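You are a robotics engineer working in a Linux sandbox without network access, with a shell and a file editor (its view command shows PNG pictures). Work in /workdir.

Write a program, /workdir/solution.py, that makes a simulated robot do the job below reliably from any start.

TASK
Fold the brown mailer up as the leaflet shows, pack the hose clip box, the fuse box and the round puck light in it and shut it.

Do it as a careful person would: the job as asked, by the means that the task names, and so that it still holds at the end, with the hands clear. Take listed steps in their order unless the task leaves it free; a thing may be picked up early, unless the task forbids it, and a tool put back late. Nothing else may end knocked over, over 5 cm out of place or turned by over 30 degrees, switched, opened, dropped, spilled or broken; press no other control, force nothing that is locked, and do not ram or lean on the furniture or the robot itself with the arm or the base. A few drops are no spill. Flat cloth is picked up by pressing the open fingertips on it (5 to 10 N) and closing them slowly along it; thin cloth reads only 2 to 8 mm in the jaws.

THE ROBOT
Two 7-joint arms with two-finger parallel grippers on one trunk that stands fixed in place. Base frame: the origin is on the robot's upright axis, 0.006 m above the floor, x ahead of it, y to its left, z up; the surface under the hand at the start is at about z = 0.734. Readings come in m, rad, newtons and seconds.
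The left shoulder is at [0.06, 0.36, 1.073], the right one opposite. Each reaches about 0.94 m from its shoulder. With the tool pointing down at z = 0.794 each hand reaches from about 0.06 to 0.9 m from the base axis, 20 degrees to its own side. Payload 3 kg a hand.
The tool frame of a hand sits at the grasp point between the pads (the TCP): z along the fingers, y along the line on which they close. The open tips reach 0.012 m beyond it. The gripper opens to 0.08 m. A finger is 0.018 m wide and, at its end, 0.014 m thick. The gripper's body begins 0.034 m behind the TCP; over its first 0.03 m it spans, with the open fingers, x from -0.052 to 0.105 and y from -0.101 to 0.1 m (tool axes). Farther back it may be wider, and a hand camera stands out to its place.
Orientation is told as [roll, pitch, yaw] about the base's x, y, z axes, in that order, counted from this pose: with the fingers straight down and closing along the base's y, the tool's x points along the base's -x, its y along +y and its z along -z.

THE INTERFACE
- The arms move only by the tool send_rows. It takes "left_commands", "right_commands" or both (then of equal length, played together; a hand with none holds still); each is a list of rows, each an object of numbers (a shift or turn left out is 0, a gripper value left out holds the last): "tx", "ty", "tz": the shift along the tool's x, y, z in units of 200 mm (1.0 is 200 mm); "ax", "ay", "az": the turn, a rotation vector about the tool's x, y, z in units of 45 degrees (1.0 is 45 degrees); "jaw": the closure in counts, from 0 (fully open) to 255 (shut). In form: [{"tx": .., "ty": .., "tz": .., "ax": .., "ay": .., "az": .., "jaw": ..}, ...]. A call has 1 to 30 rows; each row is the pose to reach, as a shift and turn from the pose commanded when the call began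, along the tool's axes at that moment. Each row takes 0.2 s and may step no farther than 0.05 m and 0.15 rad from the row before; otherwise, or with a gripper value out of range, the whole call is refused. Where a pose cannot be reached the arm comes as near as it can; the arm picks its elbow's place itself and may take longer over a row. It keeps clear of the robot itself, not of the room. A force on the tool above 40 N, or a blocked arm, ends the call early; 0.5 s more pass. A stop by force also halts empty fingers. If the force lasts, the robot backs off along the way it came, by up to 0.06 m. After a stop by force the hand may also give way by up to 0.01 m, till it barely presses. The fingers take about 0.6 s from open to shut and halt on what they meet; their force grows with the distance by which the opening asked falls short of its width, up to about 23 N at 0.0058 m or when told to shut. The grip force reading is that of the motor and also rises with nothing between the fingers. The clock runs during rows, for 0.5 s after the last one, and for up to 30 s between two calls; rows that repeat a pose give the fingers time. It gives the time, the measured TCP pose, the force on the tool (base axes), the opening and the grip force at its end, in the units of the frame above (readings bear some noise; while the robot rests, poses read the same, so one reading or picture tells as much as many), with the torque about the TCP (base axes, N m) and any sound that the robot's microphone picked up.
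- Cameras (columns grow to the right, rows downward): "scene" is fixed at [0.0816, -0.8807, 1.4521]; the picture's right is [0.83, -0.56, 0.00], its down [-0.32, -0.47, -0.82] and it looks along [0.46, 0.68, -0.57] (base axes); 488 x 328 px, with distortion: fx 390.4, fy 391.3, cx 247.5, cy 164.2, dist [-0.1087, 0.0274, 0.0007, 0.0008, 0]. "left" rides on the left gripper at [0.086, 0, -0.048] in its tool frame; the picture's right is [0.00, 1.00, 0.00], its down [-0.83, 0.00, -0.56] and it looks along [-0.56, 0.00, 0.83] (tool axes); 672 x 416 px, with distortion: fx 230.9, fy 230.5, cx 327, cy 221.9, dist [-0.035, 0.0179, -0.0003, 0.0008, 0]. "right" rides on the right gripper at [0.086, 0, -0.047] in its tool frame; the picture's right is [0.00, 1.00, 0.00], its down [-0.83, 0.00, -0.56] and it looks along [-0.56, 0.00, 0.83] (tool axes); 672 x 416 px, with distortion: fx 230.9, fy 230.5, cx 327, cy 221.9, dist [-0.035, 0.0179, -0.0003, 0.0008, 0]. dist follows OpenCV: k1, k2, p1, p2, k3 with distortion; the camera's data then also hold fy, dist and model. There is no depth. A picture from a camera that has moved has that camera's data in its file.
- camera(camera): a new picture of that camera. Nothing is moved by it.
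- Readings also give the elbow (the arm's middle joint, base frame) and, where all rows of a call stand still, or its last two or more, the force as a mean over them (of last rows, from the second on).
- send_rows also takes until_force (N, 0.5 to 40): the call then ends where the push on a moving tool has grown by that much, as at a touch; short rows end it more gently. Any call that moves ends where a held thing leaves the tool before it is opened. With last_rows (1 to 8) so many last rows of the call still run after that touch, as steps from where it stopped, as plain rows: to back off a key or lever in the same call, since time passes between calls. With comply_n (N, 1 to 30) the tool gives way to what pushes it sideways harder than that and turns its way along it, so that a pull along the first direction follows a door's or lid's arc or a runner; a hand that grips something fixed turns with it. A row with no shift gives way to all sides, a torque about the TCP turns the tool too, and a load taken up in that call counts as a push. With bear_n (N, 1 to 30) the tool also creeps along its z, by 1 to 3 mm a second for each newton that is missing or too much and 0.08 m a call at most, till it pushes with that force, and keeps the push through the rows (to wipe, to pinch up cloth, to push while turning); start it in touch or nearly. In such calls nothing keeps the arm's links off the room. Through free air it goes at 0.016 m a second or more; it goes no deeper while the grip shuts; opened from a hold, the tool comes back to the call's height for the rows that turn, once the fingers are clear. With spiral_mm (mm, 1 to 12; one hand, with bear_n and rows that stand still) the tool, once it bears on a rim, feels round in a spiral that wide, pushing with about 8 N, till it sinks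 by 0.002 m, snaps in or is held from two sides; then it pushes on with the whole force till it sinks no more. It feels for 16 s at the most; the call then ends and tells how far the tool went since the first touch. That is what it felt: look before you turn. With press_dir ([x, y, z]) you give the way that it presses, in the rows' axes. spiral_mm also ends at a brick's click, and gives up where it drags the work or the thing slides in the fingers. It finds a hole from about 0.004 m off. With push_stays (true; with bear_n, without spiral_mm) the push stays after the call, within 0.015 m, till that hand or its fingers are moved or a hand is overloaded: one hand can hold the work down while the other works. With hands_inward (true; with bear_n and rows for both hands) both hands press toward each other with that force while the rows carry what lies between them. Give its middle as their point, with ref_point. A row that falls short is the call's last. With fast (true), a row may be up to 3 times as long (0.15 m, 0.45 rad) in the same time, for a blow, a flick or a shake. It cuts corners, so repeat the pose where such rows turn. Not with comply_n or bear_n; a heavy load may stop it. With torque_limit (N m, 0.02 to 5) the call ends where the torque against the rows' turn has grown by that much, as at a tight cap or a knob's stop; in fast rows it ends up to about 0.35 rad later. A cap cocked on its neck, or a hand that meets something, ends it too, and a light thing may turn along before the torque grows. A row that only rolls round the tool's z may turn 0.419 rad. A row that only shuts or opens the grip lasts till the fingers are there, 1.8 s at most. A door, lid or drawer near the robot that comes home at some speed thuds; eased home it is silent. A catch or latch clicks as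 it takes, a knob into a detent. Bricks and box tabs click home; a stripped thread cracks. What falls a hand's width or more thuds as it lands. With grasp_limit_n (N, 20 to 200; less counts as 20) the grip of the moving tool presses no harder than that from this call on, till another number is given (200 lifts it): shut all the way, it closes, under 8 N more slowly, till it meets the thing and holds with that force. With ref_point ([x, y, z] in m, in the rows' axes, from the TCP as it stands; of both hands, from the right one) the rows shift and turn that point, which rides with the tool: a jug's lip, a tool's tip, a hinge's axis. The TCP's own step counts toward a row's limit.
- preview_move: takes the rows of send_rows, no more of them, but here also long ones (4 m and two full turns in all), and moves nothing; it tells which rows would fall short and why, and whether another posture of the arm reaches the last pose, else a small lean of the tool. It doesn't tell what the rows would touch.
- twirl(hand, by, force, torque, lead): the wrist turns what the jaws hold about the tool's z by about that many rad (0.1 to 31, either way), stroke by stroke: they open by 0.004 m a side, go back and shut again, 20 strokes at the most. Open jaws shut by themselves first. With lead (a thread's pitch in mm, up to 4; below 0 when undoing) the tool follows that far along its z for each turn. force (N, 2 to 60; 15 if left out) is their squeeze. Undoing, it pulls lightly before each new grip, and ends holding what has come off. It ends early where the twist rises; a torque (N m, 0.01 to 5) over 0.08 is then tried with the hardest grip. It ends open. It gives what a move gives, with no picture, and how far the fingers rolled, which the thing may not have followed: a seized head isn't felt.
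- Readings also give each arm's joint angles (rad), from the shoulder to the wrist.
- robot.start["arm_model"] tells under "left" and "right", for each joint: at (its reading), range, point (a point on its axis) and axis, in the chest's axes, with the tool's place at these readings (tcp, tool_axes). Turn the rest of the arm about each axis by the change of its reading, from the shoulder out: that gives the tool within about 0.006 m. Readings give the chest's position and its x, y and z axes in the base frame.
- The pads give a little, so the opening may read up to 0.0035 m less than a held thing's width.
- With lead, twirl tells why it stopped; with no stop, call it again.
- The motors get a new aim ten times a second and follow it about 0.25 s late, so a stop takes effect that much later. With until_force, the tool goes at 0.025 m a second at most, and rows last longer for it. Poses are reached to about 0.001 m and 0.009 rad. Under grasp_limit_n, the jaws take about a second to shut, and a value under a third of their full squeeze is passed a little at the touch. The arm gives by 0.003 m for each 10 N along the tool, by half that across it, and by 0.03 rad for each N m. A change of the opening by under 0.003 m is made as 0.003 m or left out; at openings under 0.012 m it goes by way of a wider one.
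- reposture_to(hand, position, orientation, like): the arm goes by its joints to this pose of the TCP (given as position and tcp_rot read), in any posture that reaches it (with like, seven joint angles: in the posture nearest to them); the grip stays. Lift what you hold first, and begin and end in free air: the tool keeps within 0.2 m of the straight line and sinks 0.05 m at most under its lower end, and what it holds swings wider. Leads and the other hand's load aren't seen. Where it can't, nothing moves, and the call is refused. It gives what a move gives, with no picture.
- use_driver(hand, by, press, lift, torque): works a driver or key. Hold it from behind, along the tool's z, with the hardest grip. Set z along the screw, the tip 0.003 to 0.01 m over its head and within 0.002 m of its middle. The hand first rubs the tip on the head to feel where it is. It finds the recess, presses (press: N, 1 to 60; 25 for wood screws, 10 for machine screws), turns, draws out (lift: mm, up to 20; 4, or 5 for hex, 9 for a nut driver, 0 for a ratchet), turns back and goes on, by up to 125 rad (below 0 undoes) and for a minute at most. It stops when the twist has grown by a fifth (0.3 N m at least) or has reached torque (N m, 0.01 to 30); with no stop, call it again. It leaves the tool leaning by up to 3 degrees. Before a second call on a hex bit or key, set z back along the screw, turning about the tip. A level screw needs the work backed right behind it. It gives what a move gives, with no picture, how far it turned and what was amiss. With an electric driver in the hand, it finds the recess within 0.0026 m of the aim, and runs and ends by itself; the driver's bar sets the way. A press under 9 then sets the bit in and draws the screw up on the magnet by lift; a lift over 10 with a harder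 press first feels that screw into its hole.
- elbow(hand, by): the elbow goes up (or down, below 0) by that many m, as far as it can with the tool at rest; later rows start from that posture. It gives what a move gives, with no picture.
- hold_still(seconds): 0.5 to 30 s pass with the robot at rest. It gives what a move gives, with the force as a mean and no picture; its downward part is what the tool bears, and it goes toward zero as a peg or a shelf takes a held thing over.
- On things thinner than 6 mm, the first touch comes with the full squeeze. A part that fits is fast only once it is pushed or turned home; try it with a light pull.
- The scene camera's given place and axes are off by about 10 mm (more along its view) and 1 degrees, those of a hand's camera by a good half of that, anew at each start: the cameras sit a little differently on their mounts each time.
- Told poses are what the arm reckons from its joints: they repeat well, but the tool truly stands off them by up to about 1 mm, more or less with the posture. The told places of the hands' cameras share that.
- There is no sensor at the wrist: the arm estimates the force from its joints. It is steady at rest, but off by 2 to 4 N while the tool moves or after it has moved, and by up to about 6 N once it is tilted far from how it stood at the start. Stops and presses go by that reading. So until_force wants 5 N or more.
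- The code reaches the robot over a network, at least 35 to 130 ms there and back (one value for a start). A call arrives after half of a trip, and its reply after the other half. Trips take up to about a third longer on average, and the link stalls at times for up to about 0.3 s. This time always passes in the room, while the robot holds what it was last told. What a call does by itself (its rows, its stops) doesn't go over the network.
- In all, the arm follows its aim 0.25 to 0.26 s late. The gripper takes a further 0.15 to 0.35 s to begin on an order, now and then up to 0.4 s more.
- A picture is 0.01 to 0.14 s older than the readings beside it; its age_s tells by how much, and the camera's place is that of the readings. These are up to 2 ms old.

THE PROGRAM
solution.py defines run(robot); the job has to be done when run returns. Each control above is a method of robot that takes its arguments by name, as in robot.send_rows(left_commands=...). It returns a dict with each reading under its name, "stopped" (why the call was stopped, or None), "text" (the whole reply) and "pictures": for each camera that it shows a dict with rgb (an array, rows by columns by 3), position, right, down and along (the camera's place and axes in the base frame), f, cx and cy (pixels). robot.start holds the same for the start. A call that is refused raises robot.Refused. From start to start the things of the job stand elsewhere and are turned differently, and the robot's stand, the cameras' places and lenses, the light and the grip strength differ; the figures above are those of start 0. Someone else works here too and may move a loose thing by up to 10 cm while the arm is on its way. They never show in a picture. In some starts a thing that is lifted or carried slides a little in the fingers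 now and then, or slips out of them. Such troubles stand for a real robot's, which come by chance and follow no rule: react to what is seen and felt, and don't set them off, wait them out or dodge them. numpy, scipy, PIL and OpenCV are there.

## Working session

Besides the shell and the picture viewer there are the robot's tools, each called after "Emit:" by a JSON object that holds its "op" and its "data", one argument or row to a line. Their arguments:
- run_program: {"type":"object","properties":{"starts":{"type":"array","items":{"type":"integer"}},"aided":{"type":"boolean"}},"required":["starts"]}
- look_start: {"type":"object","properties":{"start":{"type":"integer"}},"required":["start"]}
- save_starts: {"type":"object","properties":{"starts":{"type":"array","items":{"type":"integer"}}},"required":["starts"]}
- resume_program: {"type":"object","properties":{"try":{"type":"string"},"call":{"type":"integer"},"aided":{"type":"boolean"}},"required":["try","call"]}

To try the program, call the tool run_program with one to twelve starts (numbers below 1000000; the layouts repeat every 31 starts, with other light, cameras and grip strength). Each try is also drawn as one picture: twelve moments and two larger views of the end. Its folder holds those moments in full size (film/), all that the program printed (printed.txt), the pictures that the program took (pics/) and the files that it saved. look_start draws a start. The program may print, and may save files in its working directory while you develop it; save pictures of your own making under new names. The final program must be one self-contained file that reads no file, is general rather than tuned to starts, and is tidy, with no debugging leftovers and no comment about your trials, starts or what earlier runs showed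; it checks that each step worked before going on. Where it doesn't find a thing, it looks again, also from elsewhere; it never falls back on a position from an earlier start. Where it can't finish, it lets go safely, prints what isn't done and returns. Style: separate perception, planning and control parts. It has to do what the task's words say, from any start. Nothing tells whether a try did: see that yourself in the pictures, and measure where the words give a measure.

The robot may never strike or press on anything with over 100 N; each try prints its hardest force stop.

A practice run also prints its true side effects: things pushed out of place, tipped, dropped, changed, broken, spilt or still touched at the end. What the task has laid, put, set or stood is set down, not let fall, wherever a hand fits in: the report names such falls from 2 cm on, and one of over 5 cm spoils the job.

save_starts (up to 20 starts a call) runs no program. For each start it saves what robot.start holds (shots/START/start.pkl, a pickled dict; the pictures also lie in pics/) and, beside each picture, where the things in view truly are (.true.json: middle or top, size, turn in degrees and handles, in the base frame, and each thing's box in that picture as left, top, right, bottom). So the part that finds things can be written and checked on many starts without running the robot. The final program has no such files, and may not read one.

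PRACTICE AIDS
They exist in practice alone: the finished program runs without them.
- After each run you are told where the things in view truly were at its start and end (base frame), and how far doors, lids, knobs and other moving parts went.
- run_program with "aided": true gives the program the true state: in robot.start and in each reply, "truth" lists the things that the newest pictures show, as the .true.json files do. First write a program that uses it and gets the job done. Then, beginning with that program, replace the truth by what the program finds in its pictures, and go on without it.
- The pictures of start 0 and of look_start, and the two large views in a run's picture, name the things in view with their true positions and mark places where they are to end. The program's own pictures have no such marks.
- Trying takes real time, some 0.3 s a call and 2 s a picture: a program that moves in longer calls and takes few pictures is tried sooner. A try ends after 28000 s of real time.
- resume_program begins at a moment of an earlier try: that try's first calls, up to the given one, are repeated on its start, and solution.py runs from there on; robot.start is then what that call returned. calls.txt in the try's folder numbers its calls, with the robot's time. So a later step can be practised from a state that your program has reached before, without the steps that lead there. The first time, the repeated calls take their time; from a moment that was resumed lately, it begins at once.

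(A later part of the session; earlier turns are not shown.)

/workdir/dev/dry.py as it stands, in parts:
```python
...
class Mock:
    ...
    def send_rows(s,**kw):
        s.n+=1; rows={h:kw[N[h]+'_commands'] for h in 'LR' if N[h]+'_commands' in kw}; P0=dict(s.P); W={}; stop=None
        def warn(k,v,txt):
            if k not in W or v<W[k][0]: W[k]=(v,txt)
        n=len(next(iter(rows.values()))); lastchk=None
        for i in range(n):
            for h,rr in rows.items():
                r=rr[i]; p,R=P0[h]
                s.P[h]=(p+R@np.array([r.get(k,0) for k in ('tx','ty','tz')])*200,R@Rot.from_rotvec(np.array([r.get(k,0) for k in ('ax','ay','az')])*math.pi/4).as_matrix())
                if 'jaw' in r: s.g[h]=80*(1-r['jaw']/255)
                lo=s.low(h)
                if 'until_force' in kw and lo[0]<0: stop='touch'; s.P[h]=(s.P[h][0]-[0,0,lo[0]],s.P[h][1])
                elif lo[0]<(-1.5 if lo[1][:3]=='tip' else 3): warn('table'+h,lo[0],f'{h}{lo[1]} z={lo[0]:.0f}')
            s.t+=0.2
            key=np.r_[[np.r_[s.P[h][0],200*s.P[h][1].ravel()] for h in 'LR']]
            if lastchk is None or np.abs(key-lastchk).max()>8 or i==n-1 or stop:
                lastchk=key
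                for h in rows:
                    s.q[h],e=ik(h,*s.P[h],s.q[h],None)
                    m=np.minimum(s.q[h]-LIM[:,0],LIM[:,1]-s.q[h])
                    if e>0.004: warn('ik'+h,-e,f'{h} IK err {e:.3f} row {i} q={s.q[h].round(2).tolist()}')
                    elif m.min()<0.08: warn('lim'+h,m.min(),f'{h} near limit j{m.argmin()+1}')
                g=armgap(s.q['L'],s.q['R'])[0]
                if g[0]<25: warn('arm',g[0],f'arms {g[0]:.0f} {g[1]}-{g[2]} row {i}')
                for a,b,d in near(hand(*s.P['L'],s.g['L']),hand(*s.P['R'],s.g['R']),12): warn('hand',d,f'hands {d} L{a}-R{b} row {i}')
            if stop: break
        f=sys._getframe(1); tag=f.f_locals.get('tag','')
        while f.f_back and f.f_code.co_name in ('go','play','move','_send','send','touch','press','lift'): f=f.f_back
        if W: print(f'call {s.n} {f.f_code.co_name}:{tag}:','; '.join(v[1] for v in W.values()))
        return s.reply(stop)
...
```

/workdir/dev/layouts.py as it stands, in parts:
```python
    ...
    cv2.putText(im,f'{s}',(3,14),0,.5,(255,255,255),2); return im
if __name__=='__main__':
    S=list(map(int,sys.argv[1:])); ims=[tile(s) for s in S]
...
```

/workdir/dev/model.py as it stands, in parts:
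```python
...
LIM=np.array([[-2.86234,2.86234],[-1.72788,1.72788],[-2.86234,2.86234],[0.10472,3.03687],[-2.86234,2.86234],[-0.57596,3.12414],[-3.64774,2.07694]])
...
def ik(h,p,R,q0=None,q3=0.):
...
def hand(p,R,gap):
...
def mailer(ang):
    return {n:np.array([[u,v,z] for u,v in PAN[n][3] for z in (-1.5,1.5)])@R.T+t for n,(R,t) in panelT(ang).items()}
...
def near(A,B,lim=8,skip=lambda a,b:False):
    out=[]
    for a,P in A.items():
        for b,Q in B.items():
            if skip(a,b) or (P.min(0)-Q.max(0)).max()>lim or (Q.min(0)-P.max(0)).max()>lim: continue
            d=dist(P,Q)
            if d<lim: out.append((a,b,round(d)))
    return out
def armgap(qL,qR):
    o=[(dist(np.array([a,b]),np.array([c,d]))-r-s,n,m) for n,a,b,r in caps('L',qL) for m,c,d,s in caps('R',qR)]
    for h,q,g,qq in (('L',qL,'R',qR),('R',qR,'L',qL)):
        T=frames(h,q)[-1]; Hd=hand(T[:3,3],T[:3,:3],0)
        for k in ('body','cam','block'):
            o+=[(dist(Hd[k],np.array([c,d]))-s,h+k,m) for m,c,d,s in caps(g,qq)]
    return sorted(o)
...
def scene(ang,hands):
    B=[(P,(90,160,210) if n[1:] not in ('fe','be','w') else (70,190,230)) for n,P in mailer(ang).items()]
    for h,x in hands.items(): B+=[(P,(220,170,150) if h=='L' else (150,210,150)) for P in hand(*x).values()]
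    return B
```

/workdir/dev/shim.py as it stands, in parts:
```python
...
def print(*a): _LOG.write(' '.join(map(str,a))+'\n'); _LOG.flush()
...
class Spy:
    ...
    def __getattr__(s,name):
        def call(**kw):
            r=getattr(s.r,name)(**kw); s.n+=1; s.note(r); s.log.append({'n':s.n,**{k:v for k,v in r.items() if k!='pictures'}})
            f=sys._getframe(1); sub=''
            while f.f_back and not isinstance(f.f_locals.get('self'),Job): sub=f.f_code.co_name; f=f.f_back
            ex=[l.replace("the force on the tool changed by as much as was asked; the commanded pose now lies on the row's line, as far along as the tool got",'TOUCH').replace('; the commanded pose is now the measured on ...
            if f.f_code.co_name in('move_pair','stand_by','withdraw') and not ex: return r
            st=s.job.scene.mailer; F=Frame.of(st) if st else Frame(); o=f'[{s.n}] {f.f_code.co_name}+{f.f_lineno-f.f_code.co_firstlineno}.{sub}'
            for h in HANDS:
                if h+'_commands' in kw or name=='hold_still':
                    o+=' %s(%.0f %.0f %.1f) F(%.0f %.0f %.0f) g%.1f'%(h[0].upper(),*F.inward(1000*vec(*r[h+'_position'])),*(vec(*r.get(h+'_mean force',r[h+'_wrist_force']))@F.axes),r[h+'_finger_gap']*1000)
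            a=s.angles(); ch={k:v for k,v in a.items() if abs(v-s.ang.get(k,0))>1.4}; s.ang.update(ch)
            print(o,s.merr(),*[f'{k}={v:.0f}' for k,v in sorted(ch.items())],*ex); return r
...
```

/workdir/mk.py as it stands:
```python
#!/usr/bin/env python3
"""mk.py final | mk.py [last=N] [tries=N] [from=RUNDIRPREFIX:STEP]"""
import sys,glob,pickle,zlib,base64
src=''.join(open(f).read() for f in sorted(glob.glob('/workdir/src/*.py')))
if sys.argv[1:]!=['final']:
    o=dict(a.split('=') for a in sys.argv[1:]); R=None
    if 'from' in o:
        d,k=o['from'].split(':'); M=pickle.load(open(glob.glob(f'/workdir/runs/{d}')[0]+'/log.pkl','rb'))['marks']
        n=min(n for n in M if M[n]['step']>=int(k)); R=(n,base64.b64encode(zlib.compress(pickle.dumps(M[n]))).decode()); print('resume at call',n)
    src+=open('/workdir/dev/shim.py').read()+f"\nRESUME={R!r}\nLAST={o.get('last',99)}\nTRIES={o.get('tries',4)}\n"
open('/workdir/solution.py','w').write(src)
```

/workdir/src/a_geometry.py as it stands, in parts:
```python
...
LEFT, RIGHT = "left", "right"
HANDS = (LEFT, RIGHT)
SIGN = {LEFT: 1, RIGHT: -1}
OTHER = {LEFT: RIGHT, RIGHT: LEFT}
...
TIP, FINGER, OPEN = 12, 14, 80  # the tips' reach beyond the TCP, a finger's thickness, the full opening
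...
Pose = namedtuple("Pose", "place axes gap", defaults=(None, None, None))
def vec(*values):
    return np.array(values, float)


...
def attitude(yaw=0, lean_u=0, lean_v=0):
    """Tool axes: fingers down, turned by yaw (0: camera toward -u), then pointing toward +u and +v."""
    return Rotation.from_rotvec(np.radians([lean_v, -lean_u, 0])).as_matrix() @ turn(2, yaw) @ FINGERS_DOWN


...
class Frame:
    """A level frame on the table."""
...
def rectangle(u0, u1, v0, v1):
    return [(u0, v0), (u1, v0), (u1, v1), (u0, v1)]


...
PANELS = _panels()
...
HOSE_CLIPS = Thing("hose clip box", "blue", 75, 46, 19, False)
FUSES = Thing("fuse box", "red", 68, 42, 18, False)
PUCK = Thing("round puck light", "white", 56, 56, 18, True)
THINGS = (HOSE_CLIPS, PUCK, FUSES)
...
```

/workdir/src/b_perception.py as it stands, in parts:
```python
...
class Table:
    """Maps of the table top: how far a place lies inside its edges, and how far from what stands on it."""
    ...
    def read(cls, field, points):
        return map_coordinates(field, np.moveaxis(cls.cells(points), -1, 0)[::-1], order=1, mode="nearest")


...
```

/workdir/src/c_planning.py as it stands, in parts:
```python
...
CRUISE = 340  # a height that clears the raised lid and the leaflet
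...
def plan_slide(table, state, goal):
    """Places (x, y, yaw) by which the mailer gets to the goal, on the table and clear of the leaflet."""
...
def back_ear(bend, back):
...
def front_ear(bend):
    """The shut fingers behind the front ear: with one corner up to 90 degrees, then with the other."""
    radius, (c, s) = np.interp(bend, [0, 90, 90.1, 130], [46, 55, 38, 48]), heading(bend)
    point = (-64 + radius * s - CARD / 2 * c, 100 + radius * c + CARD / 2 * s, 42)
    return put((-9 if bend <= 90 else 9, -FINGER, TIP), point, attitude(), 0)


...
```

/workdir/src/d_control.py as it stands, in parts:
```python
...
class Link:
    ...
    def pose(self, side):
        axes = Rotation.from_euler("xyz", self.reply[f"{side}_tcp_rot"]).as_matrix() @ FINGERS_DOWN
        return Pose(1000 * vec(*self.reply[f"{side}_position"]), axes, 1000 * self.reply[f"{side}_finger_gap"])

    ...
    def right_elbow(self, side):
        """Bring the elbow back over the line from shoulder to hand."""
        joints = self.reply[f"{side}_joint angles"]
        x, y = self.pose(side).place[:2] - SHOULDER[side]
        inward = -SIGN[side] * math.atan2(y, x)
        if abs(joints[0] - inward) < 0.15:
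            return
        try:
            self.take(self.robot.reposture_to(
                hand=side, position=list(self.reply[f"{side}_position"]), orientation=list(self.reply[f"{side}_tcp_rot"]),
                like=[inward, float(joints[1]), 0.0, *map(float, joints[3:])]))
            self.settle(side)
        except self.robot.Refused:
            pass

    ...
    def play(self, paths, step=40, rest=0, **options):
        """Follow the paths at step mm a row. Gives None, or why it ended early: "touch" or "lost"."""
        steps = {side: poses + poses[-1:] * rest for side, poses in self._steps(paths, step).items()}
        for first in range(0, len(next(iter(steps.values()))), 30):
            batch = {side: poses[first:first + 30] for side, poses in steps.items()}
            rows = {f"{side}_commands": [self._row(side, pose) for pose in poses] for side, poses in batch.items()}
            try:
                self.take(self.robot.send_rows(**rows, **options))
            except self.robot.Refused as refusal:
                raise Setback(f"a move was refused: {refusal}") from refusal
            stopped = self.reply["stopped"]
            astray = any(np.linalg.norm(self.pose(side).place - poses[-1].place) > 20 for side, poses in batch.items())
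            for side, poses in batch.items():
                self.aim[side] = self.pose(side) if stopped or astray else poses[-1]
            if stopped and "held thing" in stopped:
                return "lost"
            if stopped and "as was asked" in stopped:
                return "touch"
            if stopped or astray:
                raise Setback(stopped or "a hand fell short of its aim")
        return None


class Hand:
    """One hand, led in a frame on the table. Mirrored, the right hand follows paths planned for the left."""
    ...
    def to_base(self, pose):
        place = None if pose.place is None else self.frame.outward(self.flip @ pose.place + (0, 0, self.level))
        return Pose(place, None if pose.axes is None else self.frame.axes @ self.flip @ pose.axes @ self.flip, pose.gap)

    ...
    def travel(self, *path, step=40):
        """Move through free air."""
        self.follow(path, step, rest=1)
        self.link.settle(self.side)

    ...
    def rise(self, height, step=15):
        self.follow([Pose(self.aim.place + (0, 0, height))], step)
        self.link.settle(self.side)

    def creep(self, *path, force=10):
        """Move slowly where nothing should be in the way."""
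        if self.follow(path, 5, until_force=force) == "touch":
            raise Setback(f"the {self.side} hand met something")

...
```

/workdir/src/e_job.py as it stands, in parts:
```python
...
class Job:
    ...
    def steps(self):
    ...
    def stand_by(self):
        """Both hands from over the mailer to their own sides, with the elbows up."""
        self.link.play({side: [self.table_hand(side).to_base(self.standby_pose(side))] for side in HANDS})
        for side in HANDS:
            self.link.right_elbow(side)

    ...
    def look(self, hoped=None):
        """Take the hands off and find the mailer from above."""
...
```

```bash
cd /workdir && cat > dev/dry2.py <<'E'
"""kinematic dry run of stages: dry2.py STEP x,y,yaw ..."""
import sys,glob,json,pickle; sys.path.insert(0,'/workdir/dev')
import model as K, numpy as np, math
from scipy.spatial.transform import Rotation as Rot
G={}; exec(compile(''.join(open(f).read() for f in sorted(glob.glob('/workdir/src/*.py'))),'sol','exec'),G); globals().update({k:v for k,v in G.items() if not k.startswith('__')})
N={'L':'left','R':'right'}
class Mock:
    class Refused(Exception): pass
    def __init__(s):
        s.P={h:(vec(500,280*g,1080),attitude(0,-20)) for h,g in (('L',1),('R',-1))}; s.q={h:K.ik(h,*s.P[h])[0] for h in 'LR'}; s.g={h:80 for h in 'LR'}; s.W={}; s.start=s.reply(); s.n=0; s.floor=740; s.shut=2.9
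    def reply(s,stop=None):
        r={'stopped':stop,'text':'','heard':'click'}
        for h,n in N.items(): r.update({n+'_position':list(s.P[h][0]/1000),n+'_tcp_rot':list(Rot.from_matrix(s.P[h][1]@K.R0).as_euler('xyz')),n+'_finger_gap':(s.g[h] or s.shut)/1000,n+'_joint angles':list(s.q[h]),n+'_wrist_force':[0,0,0]})
        return r
    def send_rows(s,**kw):
        s.n+=1; rows={h:kw[N[h]+'_commands'] for h in 'LR' if N[h]+'_commands' in kw}; P0=dict(s.P); stop=None; f=sys._getframe(1)
        while not isinstance(f.f_locals.get('self'),Job): f=f.f_back
        tag=f'{f.f_code.co_name}+{f.f_lineno-f.f_code.co_firstlineno}'
        def warn(k,v,txt):
            if k not in s.W or v<s.W[k][0]: s.W[k]=(v,txt+'@'+tag)
        n=len(next(iter(rows.values()))); last=None
        for i in range(n):
            for h,rr in rows.items():
                r=rr[i]; p,R=P0[h]; old=s.P[h]
                s.P[h]=(p+R@vec(r['tx'],r['ty'],r['tz'])*200,R@Rot.from_rotvec(vec(r['ax'],r['ay'],r['az'])*math.pi/4).as_matrix())
                if 'jaw' in r: s.g[h]=80*(1-r['jaw']/255)
                lo=min((P[:,2].min()-s.floor,k) for k,P in K.hand(*s.P[h],s.g[h]).items())
                if 'until_force' in kw and lo[0]<0: stop='as was asked'; s.P[h]=(s.P[h][0]-[0,0,lo[0]],s.P[h][1])
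                elif lo[0]<(-1 if lo[1][:3]=='tip' else 22 if lo[1][:3]!='fin' else 0): warn('table'+h,lo[0],f'{h}{lo[1]} z={lo[0]:.0f}')
            key=np.r_[[np.r_[s.P[h][0],200*s.P[h][1].ravel()] for h in 'LR']]
            if last is None or np.abs(key-last).max()>15 or i==n-1 or stop:
                last=key
                for h in rows:
                    s.q[h],e=K.ik(h,*s.P[h],s.q[h],None); m=np.minimum(s.q[h]-K.LIM[:,0],K.LIM[:,1]-s.q[h])
                    if e>0.004: warn('ik'+h,-e,f'{h} IK {e:.3f} j{m.argmin()+1}')
                    elif m.min()<0.06: warn('lim'+h,m.min(),f'{h} lim j{m.argmin()+1}')
                if np.linalg.norm(s.P['L'][0]-s.P['R'][0])<450:
                    g=K.armgap(s.q['L'],s.q['R'])[0]
                    if g[0]<35: warn('arm',g[0],f'arms {g[0]:.0f} {g[1]}-{g[2]}')
                    for a,b,d in K.near(K.hand(*s.P['L'],s.g['L']),K.hand(*s.P['R'],s.g['R']),12): warn('hand',d,f'hands {d} L{a}-R{b}')
            if stop: break
        return s.reply(stop)
    def hold_still(s,seconds): return s.reply()
    def reposture_to(s,hand,position,orientation,like):
        h=hand[0].upper(); s.q[h],e=K.ik(h,*s.P[h],like,None); return s.reply()
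def trial(k,x,y,yaw,to=None):
    R=Mock(); job=Job(R); sc=job.scene; sc.mailer={**dict.fromkeys(PANELS,0.),'x':x,'y':y,'yaw':yaw,'z':740}; steps=job.steps()
    for st in steps[:k]: sc.mailer.update(st.creases)
    if k>5: sc.latched.add(LEFT)
    job.view=lambda side:None; sc.locate_mailer=lambda *a,**k:True
    TH={HOSE_CLIPS:(480,-400,30),PUCK:(560,500,0),FUSES:(700,400,80)}
    sc.locate_thing=lambda t,*a:dict(zip(('x','y','yaw','z'),(*TH[t],740)))
    sc.table=Table.__new__(Table); sc.table.inside=sc.table.room=np.full(Table.GRID.shape[:2],300.)
    if 'pack' in steps[k].name: R.shut=[t for t in THINGS if t.name in steps[k].name][0].width
    job.look(); job.stand_by()
    if to: (job.slide_flat if k==0 else job.slide_by_wall)(plan_slide(sc.table,sc.mailer,vec(*to)))
    else: steps[k].act()
    job.look(); print(k,steps[k].name[:22],(x,y,yaw),to or '',R.n,'; '.join(v[1] for v in R.W.values()),flush=True)
if __name__=='__main__':
    for k in sys.argv[1].split(','):
        for a in sys.argv[2:]:
            v=[int(t) for t in a.split(',')]; trial(int(k),*v[:3],v[3:])
E
(python3 dev/dry2.py 0 440,0,0 440,59,0 440,120,0 550,0,0 550,59,10 550,-40,-10 630,40,160,500,20,0 600,170,50,470,20,0 480,-200,0,470,20,0; python3 dev/dry2.py 1,2 450,40,0 430,100,0 470,100,10 480,140,15 550,0,0,460,60,0) > /tmp/o1 2>&1 &
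(python3 dev/dry2.py 3,4,5 540,0,0 480,0,0 480,120,0 540,160,0 540,-200,0 480,-200,0; python3 dev/dry2.py 9,10,11,12,13 540,0,0 500,200,0;  python3 dev/dry2.py 14,15 510,-10,90 500,100,90;  python3 dev/dry2.py 14 540,0,0,510,-10,90 540,200,0,510,50,90) > /tmp/o2 2>&1; wait; cat /tmp/o1 /tmp/o2
```

```text
0 raise the front wall (440, 0, 0)  20 
0 raise the front wall (440, 59, 0)  20 L lim j4@raise_front_wall+3
0 raise the front wall (440, 120, 0)  20 
0 raise the front wall (550, 0, 0)  20 
0 raise the front wall (550, 59, 10)  20 arms 24 l7-l5b@raise_front_wall+3
0 raise the front wall (550, -40, -10)  20 
0 raise the front wall (630, 40, 160) [500, 20, 0] 14 
0 raise the front wall (600, 170, 50) [470, 20, 0] 15 R IK 1.940 j2@slide_flat+11; arms -31 Lblock-l7@slide_flat+12
0 raise the front wall (480, -200, 0) [470, 20, 0] 15 
1 ease the tuck's crease (450, 40, 0)  18 
1 ease the tuck's crease (430, 100, 0)  18 
1 ease the tuck's crease (470, 100, 10)  18 
1 ease the tuck's crease (480, 140, 15)  18 R IK 0.043 j4@withdraw+7
1 ease the tuck's crease (550, 0, 0) [460, 60, 0] 12 
2 raise the back wall (450, 40, 0)  22 
2 raise the back wall (430, 100, 0)  22 
2 raise the back wall (470, 100, 10)  22 
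2 raise the back wall (480, 140, 15)  22 
2 raise the back wall (550, 0, 0) [460, 60, 0] 12 
3 fold in the left ears (540, 0, 0)  23 arms 24 l56-l56@fold_ears+22; hands 7 Lbody-Rblock@fold_ears+22
3 fold in the left ears (480, 0, 0)  23 arms 14 l56-l56@fold_ears+22; hands 7 Lbody-Rblock@fold_ears+22
3 fold in the left ears (480, 120, 0)  23 hands 7 Lbody-Rblock@fold_ears+22
3 fold in the left ears (540, 160, 0)  23 hands 7 Lbody-Rblock@fold_ears+22
3 fold in the left ears (540, -200, 0)  23 arms 14 l7-l56@fold_ears+22; hands 7 Lbody-Rblock@fold_ears+22
3 fold in the left ears (480, -200, 0)  23 arms 2 l7-l56@fold_ears+22; hands 7 Lbody-Rblock@fold_ears+22
4 set the back wall upri (540, 0, 0)  16 
4 set the back wall upri (480, 0, 0)  16 arms 27 Lbody-l56@nudge_back_wall+6
4 set the back wall upri (480, 120, 0)  16 
4 set the back wall upri (540, 160, 0)  16 
4 set the back wall upri (540, -200, 0)  16 L IK 1.931 j2@move_pair+2; L lim j4@nudge_back_wall+6
4 set the back wall upri (480, -200, 0)  16 arms -16 Lbody-l56@nudge_back_wall+6; L IK 0.111 j4@withdraw+7
5 roll in the left wall (540, 0, 0)  29 
5 roll in the left wall (480, 0, 0)  29 
5 roll in the left wall (480, 120, 0)  29 
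5 roll in the left wall (540, 160, 0)  29 
5 roll in the left wall (540, -200, 0)  29 arms 9 Lbody-l56@withdraw+7
5 roll in the left wall (480, -200, 0)  29 arms -10 Lbody-l56@withdraw+7
9 pack the hose clip box (540, 0, 0)  18 
9 pack the hose clip box (500, 200, 0)  18 
10 pack the round puck li (540, 0, 0)  18 
10 pack the round puck li (500, 200, 0)  18 
11 pack the fuse box (540, 0, 0)  18 
11 pack the fuse box (500, 200, 0)  18 
12 fold the left wing (540, 0, 0)  18 arms 31 Rbody-bump@fold_wing+9
12 fold the left wing (500, 200, 0)  18 arms 31 Rbody-bump@fold_wing+9
13 fold the right wing (540, 0, 0)  18 
13 fold the right wing (500, 200, 0)  18 
14 fold the tuck (510, -10, 90)  10 
14 fold the tuck (500, 100, 90)  10 
15 shut the lid (510, -10, 90)  21 Lcam z=18@shut_lid+7
15 shut the lid (500, 100, 90)  21 Lcam z=18@shut_lid+7
14 fold the tuck (540, 0, 0) [510, -10, 90] 12 
14 fold the tuck (540, 200, 0) [510, 50, 90] 13 arms -53 bump-l7@withdraw+7; hands 0 Ll7-Rbody@slide_by_wall+10
```

```bash
cd /workdir && cat > dev/ed.py <<'E'
def ed(f,*pairs):
    import glob
    f=glob.glob(f'/workdir/src/{f}*')[0] if '/' not in f else f; s=open(f).read()
    for a,b in zip(pairs[::2],pairs[1::2]):
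        assert s.count(a)>=1,('missing',a); s=s.replace(a,b)
    open(f,'w').write(s)
E
cat > e.sh <<'E'
#!/bin/bash
cd /workdir; (cat dev/ed.py; cat) | python3 -
E
chmod +x e.sh; ./e.sh <<'E'
ed('e','v=78, lean=-15','v=78, lean=-20',
'''        y = np.clip(self.scene.mailer["y"], -150, 200) if self.scene.mailer else 0
        return Pose((480, y + 310 * SIGN[side], CRUISE), attitude(-45 * SIGN[side], -10), OPEN)''',
'''        s = SIGN[side]
        extra = np.clip(s * self.scene.mailer["y"], 0, 200) if self.scene.mailer else 0
        return Pose((480, s * (310 + extra), CRUISE), attitude(-50 * s, -10), OPEN)''',
'["y"] < 60 else','["y"] < 25 else',
'''        worker.rise(70)
''','''        worker.rise(70)
        worker.travel(Pose((-30, 220, 170)))
''')
ed('c','point, attitude(), 0)','point, attitude(0, 0, -5), 0)','v=40, lean=0','v=50, lean=0','(-64, -105)], rectangle(-85, 85, -103, 103))','(-64, -105)], rectangle(-85, 260, -103, 103))')
E
(python3 dev/dry2.py 0 600,170,50,470,20,0 600,170,52,470,20,0  600,120,-65,470,20,0; python3 dev/dry2.py 14 540,200,0,510,50,90) > /tmp/o1 2>&1 &
(python3 dev/dry2.py 6,7,8 540,0,0 540,200,0 480,160,0 500,160,-15 ) > /tmp/o2 2>&1; wait; cat /tmp/o1 /tmp/o2
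```

```text
0 raise the front wall (600, 170, 50) [470, 20, 0] 15 R IK 1.944 j2@withdraw+8; arms -32 Lblock-l7@slide_flat+12
0 raise the front wall (600, 170, 52) [470, 20, 0] 15 R IK 1.944 j2@withdraw+8; arms -35 Lblock-l7@slide_flat+12
0 raise the front wall (600, 120, -65) [470, 20, 0] 15 
14 fold the tuck (540, 200, 0) [510, 50, 90] 13 
6 fold in the right ears (540, 0, 0)  23 arms -2 l56-l56@fold_ears+11
6 fold in the right ears (540, 200, 0)  23 
6 fold in the right ears (480, 160, 0)  23 arms 23 l56-l56@fold_ears+11
6 fold in the right ears (500, 160, -15)  23 
7 set the back wall upri (540, 0, 0)  16 
7 set the back wall upri (540, 200, 0)  16 R IK 1.948 j2@move_pair+2; arms 25 Lblock-l56@nudge_back_wall+6; R lim j4@nudge_back_wall+6
7 set the back wall upri (480, 160, 0)  16 R IK 0.006 j4@withdraw+7
7 set the back wall upri (500, 160, -15)  16 
8 roll in the right wall (540, 0, 0)  30 
8 roll in the right wall (540, 200, 0)  30 
8 roll in the right wall (480, 160, 0)  30 
8 roll in the right wall (500, 160, -15)  30 
```

```bash
cd /workdir && cat > /tmp/q.py <<'E'
import sys; sys.path.insert(0,'/workdir/dev')
from dry2 import *
np.set_printoptions(precision=2,suppress=True,linewidth=200)
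for run,ns in (('041',(133,138,150)),('029',range(50,62)),('044',range(262,268)),('045',range(215,222))):
    for r in pickle.load(open(f'runs/{run}_start8/log.pkl','rb'))[2]:
        g=K.armgap(r['left_joint angles'],r['right_joint angles'])[0]
        if g[0]<45 and r['tag']!='wait': print(run,r['n'],r['tag'],vec(*r['left_joint angles'][:3]),vec(*r['right_joint angles'][:3]),round(g[0]),g[1:])
for f in sorted(glob.glob('runs/0[0-4]*/log.pkl')):
    try: L=pickle.load(open(f,'rb'))[2]
    except Exception: continue
    for r in L:
        if isinstance(r,dict) and 'other arm' in r['text']: g=K.armgap(r['left_joint angles'],r['right_joint angles'])[0]; print('blocked',f[5:8],round(g[0]),g[1:])
def gap(y,x,work,pw,ph,qw,qh,yaw=0):
    F=Frame(x,y,yaw,740); q={}
    for side,p,q3 in ((work,pw,qw),(OTHER[work],ph,qh)):
        P=Hand(None,side,F,side==RIGHT).to_base(p); q[side]=K.ik(side[0].upper(),P.place,P.axes,None,q3)[0]
    return round(K.armgap(q[LEFT],q[RIGHT])[0][0])
hold=Pose((-65,78,54),attitude(-90,0,-20))
for name,pw in (('be',back_ear(150,88)),('fe',front_ear(152))):
  for work in HANDS:
    for x,y in ((540,0),(480,0),(520,150)):
        print(name,work,x,y,[[gap(y,x,work,pw,hold,a,b) for b in (-.4,0,.4)] for a in (-.4,0,.4)])
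E
python3 /tmp/q.py
```

```text
041 133 be [0.09 0.45 0.46] [ 0.93  0.58 -0.3 ] 42 ('Rbody', 'l7')
041 138 fe [0.08 0.45 0.47] [ 0.89  0.47 -0.29] 44 ('Rbody', 'l7')
029 58 fe [0.54 0.45 0.02] [0.37 0.4  0.24] 41 ('Rblock', 'bump')
044 203 w [ 1.08  0.4  -0.54] [ 1.19  0.42 -0.87] 31 ('Rbody', 'bump')
blocked 004 0 ('bump', 'l56')
blocked 005 8 ('bump', 'l56')
blocked 005 8 ('bump', 'l56')
blocked 005 7 ('bump', 'l56')
blocked 008 3 ('l7', 'l56')
blocked 008 3 ('l7', 'l56')
blocked 008 3 ('l7', 'l56')
blocked 008 2 ('bump', 'l56')
blocked 008 1 ('bump', 'l56')
blocked 009 15 ('Lbody', 'l7')
blocked 009 0 ('Rbody', 'l7')
blocked 009 -13 ('Rcam', 'bump')
blocked 009 10 ('Lbody', 'bump')
blocked 009 27 ('Lblock', 'l7')
blocked 009 21 ('Lbody', 'bump')
blocked 009 34 ('Lbody', 'l7')
blocked 009 45 ('Rbody', 'bump')
blocked 009 48 ('l4', 'l4')
blocked 009 30 ('Rbody', 'bump')
blocked 009 18 ('l7', 'l56')
blocked 009 39 ('Lcam', 'bump')
blocked 009 81 ('Lbody', 'l7')
blocked 009 -1 ('Rbody', 'bump')
blocked 009 20 ('Rbody', 'bump')
blocked 009 35 ('Lblock', 'l7')
blocked 009 9 ('bump', 'l7')
blocked 009 10 ('Lbody', 'bump')
blocked 009 -2 ('Rbody', 'bump')
blocked 009 14 ('Rbody', 'l7')
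blocked 009 35 ('Rcam', 'bump')
blocked 009 56 ('Rbody', 'l7')
blocked 009 1 ('Lbody', 'l7')
blocked 009 15 ('Lbody', 'bump')
blocked 009 0 ('Lbody', 'l7')
blocked 009 17 ('Lblock', 'bump')
blocked 009 39 ('Lbody', 'bump')
blocked 009 67 ('Lcam', 'l7')
blocked 009 3 ('Rbody', 'l7')
blocked 009 38 ('Rcam', 'bump')
blocked 010 14 ('l7', 'l56')
blocked 010 14 ('l7', 'l56')
blocked 010 15 ('l7', 'l56')
blocked 010 15 ('l7', 'l56')
blocked 010 15 ('l7', 'l56')
blocked 010 15 ('l7', 'l56')
blocked 010 14 ('l7', 'l56')
blocked 010 14 ('l7', 'l56')
blocked 015 -12 ('Lbody', 'l7')
be left 540 0 [[16, 18, 27], [35, 43, 51], [35, 43, 51]]
be left 480 0 [[8, 8, 10], [30, 33, 42], [30, 33, 42]]
be left 520 150 [[-12, 4, 41], [51, 51, 51], [51, 51, 51]]
be right 540 0 [[-6, 0, 16], [52, 52, 52], [52, 52, 52]]
be right 480 0 [[-17, -14, -6], [52, 52, 52], [52, 52, 52]]
be right 520 150 [[52, 52, 52], [52, 52, 52], [52, 52, 52]]
fe left 540 0 [[34, 37, 49], [58, 59, 59], [58, 59, 59]]
fe left 480 0 [[35, 35, 37], [52, 56, 59], [52, 56, 59]]
fe left 520 150 [[24, 38, 59], [46, 59, 59], [59, 59, 59]]
fe right 540 0 [[19, 26, 43], [50, 56, 62], [62, 62, 62]]
fe right 480 0 [[15, 18, 26], [47, 50, 58], [62, 62, 62]]
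fe right 520 150 [[34, 36, 41], [62, 62, 62], [62, 62, 62]]
```

```bash
cd /workdir && ./e.sh <<'E'
ed('d','Bring the elbow back over the line from shoulder to hand.','Bring the elbow back up, a little outside the line from shoulder to hand.',
'inward = -SIGN[side] * math.atan2(y, x)','swing = -SIGN[side] * math.atan2(y, x) - 0.25','joints[0] - inward','joints[0] - swing','[inward, float(joints[1]), 0.0,','[swing, float(joints[1]), 0.25,')
ed('e','Pose((480, s * (310','Pose((520, s * (310')
E
(python3 dev/dry2.py 0 600,170,50,470,20,0 440,0,0 550,20,0;  python3 dev/dry2.py 1,2 450,40,0) > /tmp/o1 2>&1 &
(python3 dev/dry2.py 6,7 540,0,0 540,200,0;python3 dev/dry2.py 15 510,0,90 ) > /tmp/o2 2>&1; wait; cat /tmp/o1 /tmp/o2; ./mk.py tries=1
```

```text
0 raise the front wall (600, 170, 50) [470, 20, 0] 15 R IK 1.942 j2@withdraw+8; arms -32 Lblock-l7@slide_flat+12
0 raise the front wall (440, 0, 0)  20 arms 25 l56-l56@raise_front_wall+7
0 raise the front wall (550, 20, 0)  20 
1 ease the tuck's crease (450, 40, 0)  18 
2 raise the back wall (450, 40, 0)  22 
6 fold in the right ears (540, 0, 0)  23 arms 18 l56-l56@fold_ears+11
6 fold in the right ears (540, 200, 0)  23 
7 set the back wall upri (540, 0, 0)  16 
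7 set the back wall upri (540, 200, 0)  16 R IK 0.233 j4@withdraw+7
15 shut the lid (510, 0, 90)  21 Lcam z=18@shut_lid+7
```

```bash
cd /workdir && cat > /tmp/q.py <<'E'
import sys; sys.path.insert(0,'/workdir/dev')
from dry2 import *
np.set_printoptions(precision=2,suppress=True,linewidth=200)
r0=Mock.reply
def rep(s,stop=None): print(sys._getframe(1).f_code.co_name[:4],s.P['R'][0].round(),s.q['R']); return r0(s,stop)
Mock.reply=rep
trial(0,600,170,50,[470,20,0])
E
python3 /tmp/q.py | head -12
```

```text
__in [ 500. -280. 1080.] [ 0.16 -0.09 -0.    2.11  0.05  1.47  0.14]
send [ 650.   20. 1080.] [ 0.43  1.12  0.39  0.27 -0.1   2.14  0.64]
send [ 520. -310. 1080.] [ 0.56  1.73  0.21  0.1  -1.33  2.94 -1.71]
repo [ 520. -310. 1080.] [ 0.56  1.73  0.21  0.1  -1.33  2.94 -1.71]
repo [ 520. -310. 1080.] [ 0.61  1.73  0.23  0.1  -1.38  2.92 -1.73]
send [ 668.   68. 1075.] [ 1.    1.73  0.57  0.1  -0.97  2.42 -1.95]
send [668.  68. 785.] [ 0.74  1.73  0.26  0.1  -0.28  1.88 -1.5 ]
send [668.  68. 759.] [ 0.65  1.73  0.1   0.1  -0.1   1.76 -1.42]
send [668.  68. 759.] [ 0.63  1.73  0.05  0.1  -0.05  1.75 -1.41]
send [509. -56. 755.] [ 0.59  1.73 -0.01  0.1   0.02  2.75 -0.8 ]
send [435. -98. 755.] [ 0.52  1.73 -0.03  0.1   0.24  2.94 -0.35]
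send [435. -98. 755.] [ 0.52  1.73 -0.03  0.1   0.24  2.94 -0.35]
```

```bash
cd /workdir && ./e.sh <<'E'
ed('e','''turned alike."""
''','''turned alike."""
        x, y = np.clip(x, 440, 560), np.clip(y, -100, 100)
''','(max(x, 440), y, 300','(x, y, 300','(max(x, 440), y, 440','(x, y, 440','(hub[0] + 30, hub[1], 440, -160, 0)','(*hub, 440, -160, 0)','(max(hub[0], 480), hub[1], 300','(*hub, 300','(600, 0, 400','(560, 0, 400')
E
python3 dev/dry2.py 0 600,170,50,470,20,0; ./mk.py tries=1
```

```text
0 raise the front wall (600, 170, 50) [470, 20, 0] 15 
```

Emit:
{"op": "run_program", "data": {
  "starts": [8,3],
  "aided": true
}}

```text
start 8: the program ran to its end; ended at 858 s after 385 calls; force stops 0; side effects: none; picture: runs/051_start8/film.png
truly, at the start (base frame, m): brown mailer middle [0.459, 0.024, 0.746], turned -94.0 degrees; hose clip box middle [0.568, -0.336, 0.754], turned -102.0 degrees; brown mailer inside top [0.463, 0.024, 0.747], turned -94.0 degrees; fuse box middle [0.518, 0.345, 0.753], turned -89.0 degrees; round puck light middle [0.598, 0.283, 0.753], turned -36.0 degrees; brown mailer right wall top middle [0.447, -0.15, 0.746], turned to 0.0 degrees (shut 90.0, open 0.0); brown mailer right inner wall middle [0.445, -0.187, 0.746], turned to 0.0 degrees (shut 90.0, open 0.0); brown mailer right back ear middle [0.547, -0.11, 0.746], turned to 0.0 degrees (shut 90.0, open 0.0); brown mailer right outer wall middle [0.45, -0.113, 0.746], turned to 0.0 degrees (shut 90.0, open 0.0); brown mailer left inner wall middle [0.473, 0.236, 0.746], turned to 0.0 degrees (shut 90.0, open 0.0); brown mailer right lid wing middle [0.646, -0.106, 0.746], turned to 0.0 degrees (shut 90.0, open 0.0); brown mailer left wall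 top middle [0.47, 0.199, 0.746], turned to 0.0 degrees (shut 90.0, open 0.0); brown mailer right front ear middle [0.354, -0.098, 0.746], turned to -0.0 degrees (shut 90.0, open 0.0); brown mailer left back ear middle [0.564, 0.147, 0.746], turned to 0.0 degrees (shut 90.0, open 0.0); brown mailer left outer wall middle [0.468, 0.162, 0.746], turned to 0.0 degrees (shut 90.0, open 0.0); brown mailer back wall middle [0.557, 0.018, 0.746], turned to -0.0 degrees (shut 90.0, open 0.0)
truly, at the end (base frame, m): brown mailer middle [0.512, 0.078, 0.746], turned -91.0 degrees; hose clip box middle [0.51, 0.028, 0.757], turned 179.0 degrees; brown mailer inside top [0.516, 0.078, 0.747], turned -91.0 degrees; fuse box middle [0.52, 0.471, 0.753], turned -89.0 degrees; round puck light middle [0.702, 0.34, 0.754], turned -35.0 degrees; brown mailer tuck flap middle [0.567, 0.077, 0.968], turned to 19.4 degrees (shut 90.0, open 0.0); brown mailer right lid wing middle [0.575, -0.04, 0.877], turned to 0.2 degrees (shut 90.0, open 0.0); brown mailer left lid wing middle [0.579, 0.195, 0.877], turned to -0.1 degrees (shut 90.0, open 0.0); brown mailer right wall top middle [0.51, -0.022, 0.814], turned to 87.9 degrees (shut 90.0, open 0.0); brown mailer left wall top middle [0.514, 0.179, 0.814], turned to 87.8 degrees (shut 90.0, open 0.0); brown mailer lid middle [0.577, 0.077, 0.876], turned to -0.1 degrees (shut 90.0, open 0.0); brown mailer right outer wall middle [0.51, -0.025, 0.78], turned to 89.6 degrees (shut 90.0, open 0.0); brown mailer right inner wall middle [0.51, -0.018, 0.781], turned to 91.5 degrees (shut 90.0, open 0.0); brown mailer left outer wall middle [0.514, 0.182, 0.78], turned to 89.6 degrees (shut 90.0, open 0.0); brown mailer left inner wall middle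 [0.514, 0.175, 0.781], turned to 91.6 degrees (shut 90.0, open 0.0); brown mailer front wall middle [0.448, 0.08, 0.78], turned to 90.1 degrees (shut 90.0, open 0.0)
truly, parts that move: brown mailer right wall top turns from 90 (shut) to 0 (open) degrees: 0 at the start, -0.3 to 91.2 on the way, 87.9 at the end; brown mailer right inner wall turns from 90 (shut) to 0 (open) degrees: 0 at the start, 0 to 135.8 on the way, 91.5 at the end; brown mailer right back ear turns from 90 (shut) to 0 (open) degrees: 0 at the start, -19.8 to 149.2 on the way, 89.6 at the end; brown mailer right outer wall turns from 90 (shut) to 0 (open) degrees: 0 at the start, 0 to 90.5 on the way, 89.6 at the end; brown mailer left inner wall turns from 90 (shut) to 0 (open) degrees: 0 at the start, 0 to 129.7 on the way, 91.6 at the end; brown mailer right lid wing turns from 90 (shut) to 0 (open) degrees: 0 at the start, 0 to 0.2 on the way, 0.2 at the end; brown mailer left wall top turns from 90 (shut) to 0 (open) degrees: 0 at the start, 0 to 91.1 on the way, 87.8 at the end; brown mailer right front ear turns from 90 (shut) to 0 (open) degrees: -0 at the start, -18.6 to 151.3 on the way, 89.6 at the end

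start 3: the program ran to its end; ended at 66 s after 39 calls; force stops 0; side effects: none; picture: runs/051_start3/film.png
truly, at the start (base frame, m): brown mailer middle [0.608, 0.048, 0.751], turned 132.0 degrees; hose clip box middle [0.652, -0.318, 0.759], turned -123.0 degrees; brown mailer inside top [0.605, 0.045, 0.752], turned 132.0 degrees; fuse box middle [0.457, 0.369, 0.758], turned -98.0 degrees; round puck light middle [0.713, 0.295, 0.758], turned -78.0 degrees; brown mailer right inner wall middle [0.465, 0.204, 0.751], turned to 0.0 degrees (shut 90.0, open 0.0); brown mailer right wall top middle [0.49, 0.177, 0.751], turned to 0.0 degrees (shut 90.0, open 0.0); brown mailer right outer wall middle [0.515, 0.149, 0.751], turned to 0.0 degrees (shut 90.0, open 0.0); brown mailer right front ear middle [0.592, 0.208, 0.751], turned to -0.0 degrees (shut 90.0, open 0.0); brown mailer left lid wing middle [0.543, -0.171, 0.751], turned to 0.0 degrees (shut 90.0, open 0.0); brown mailer lid middle [0.464, -0.084, 0.751], turned to 0.0 degrees (shut 90.0, open 0.0); brown mailer left back ear middle [0.623, -0.113, 0.751], turned to 0.0 degrees (shut 90.0, open 0.0); brown mailer back wall middle [0.535, -0.019, 0.751], turned to -0.0 degrees (shut 90.0, open 0.0); brown mailer right back ear middle [0.45, 0.077, 0.751], turned to 0.0 degrees (shut 90.0, open 0.0); brown mailer tuck flap middle [0.396, -0.146, 0.751], turned to -0.0 degrees (shut 90.0, open 0.0); brown mailer left outer wall middle [0.701, -0.054, 0.751], turned to 0.0 degrees (shut 90.0, open 0.0)
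truly, at the end (base frame, m): brown mailer middle [0.608, 0.048, 0.751], turned 132.0 degrees; hose clip box middle [0.747, -0.321, 0.759], turned -118.0 degrees; brown mailer inside top [0.605, 0.045, 0.752], turned 132.0 degrees; fuse box middle [0.457, 0.369, 0.758], turned -98.0 degrees; round puck light middle [0.713, 0.295, 0.758], turned -78.0 degrees; brown mailer right front ear middle [0.592, 0.208, 0.751], turned to -0.0 degrees (shut 90.0, open 0.0); brown mailer left back ear middle [0.623, -0.113, 0.751], turned to 0.0 degrees (shut 90.0, open 0.0); brown mailer right outer wall middle [0.515, 0.149, 0.751], turned to 0.0 degrees (shut 90.0, open 0.0); brown mailer left lid wing middle [0.543, -0.171, 0.751], turned to 0.0 degrees (shut 90.0, open 0.0); brown mailer right wall top middle [0.49, 0.177, 0.751], turned to -0.0 degrees (shut 90.0, open 0.0); brown mailer back wall middle [0.535, -0.019, 0.751], turned to -0.0 degrees (shut 90.0, open 0.0); brown mailer right inner wall middle [0.465, 0.204, 0.751], turned to -0.0 degrees (shut 90.0, open 0.0); brown mailer lid middle [0.464, -0.084, 0.751], turned to 0.0 degrees (shut 90.0, open 0.0); brown mailer front wall middle [0.68, 0.114, 0.751], turned to 0.0 degrees (shut 90.0, open 0.0); brown mailer left outer wall middle [0.701, -0.054, 0.751], turned to 0.0 degrees (shut 90.0, open 0.0); brown mailer right back ear middle [0.45, 0.077, 0.751], turned to 0.0 degrees (shut 90.0, open 0.0)
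truly, parts that move: brown mailer right inner wall turns from 90 (shut) to 0 (open) degrees: 0 at the start, 0 to 0 on the way, -0 at the end; brown mailer right wall top turns from 90 (shut) to 0 (open) degrees: 0 at the start, 0 to 0 on the way, -0 at the end; brown mailer right outer wall turns from 90 (shut) to 0 (open) degrees: 0 at the start, 0 to 0 on the way, 0 at the end; brown mailer right front ear turns from 90 (shut) to 0 (open) degrees: -0 at the start, -0 to -0 on the way, -0 at the end; brown mailer left lid wing turns from 90 (shut) to 0 (open) degrees: 0 at the start, 0 to 0 on the way, 0 at the end; brown mailer lid turns from 90 (shut) to 0 (open) degrees: 0 at the start, 0 to 0 on the way, 0 at the end; brown mailer left back ear turns from 90 (shut) to 0 (open) degrees: 0 at the start, 0 to 0 on the way, 0 at the end; brown mailer back wall turns from 90 (shut) to 0 (open) degrees: -0 at the start, -0 to -0 on the way, -0 at the end
solution.py:381: RuntimeWarning: overflow encountered in multiply
  return cls.CELL * np.where(region, deep - 0.5, 0.5 - far)
```

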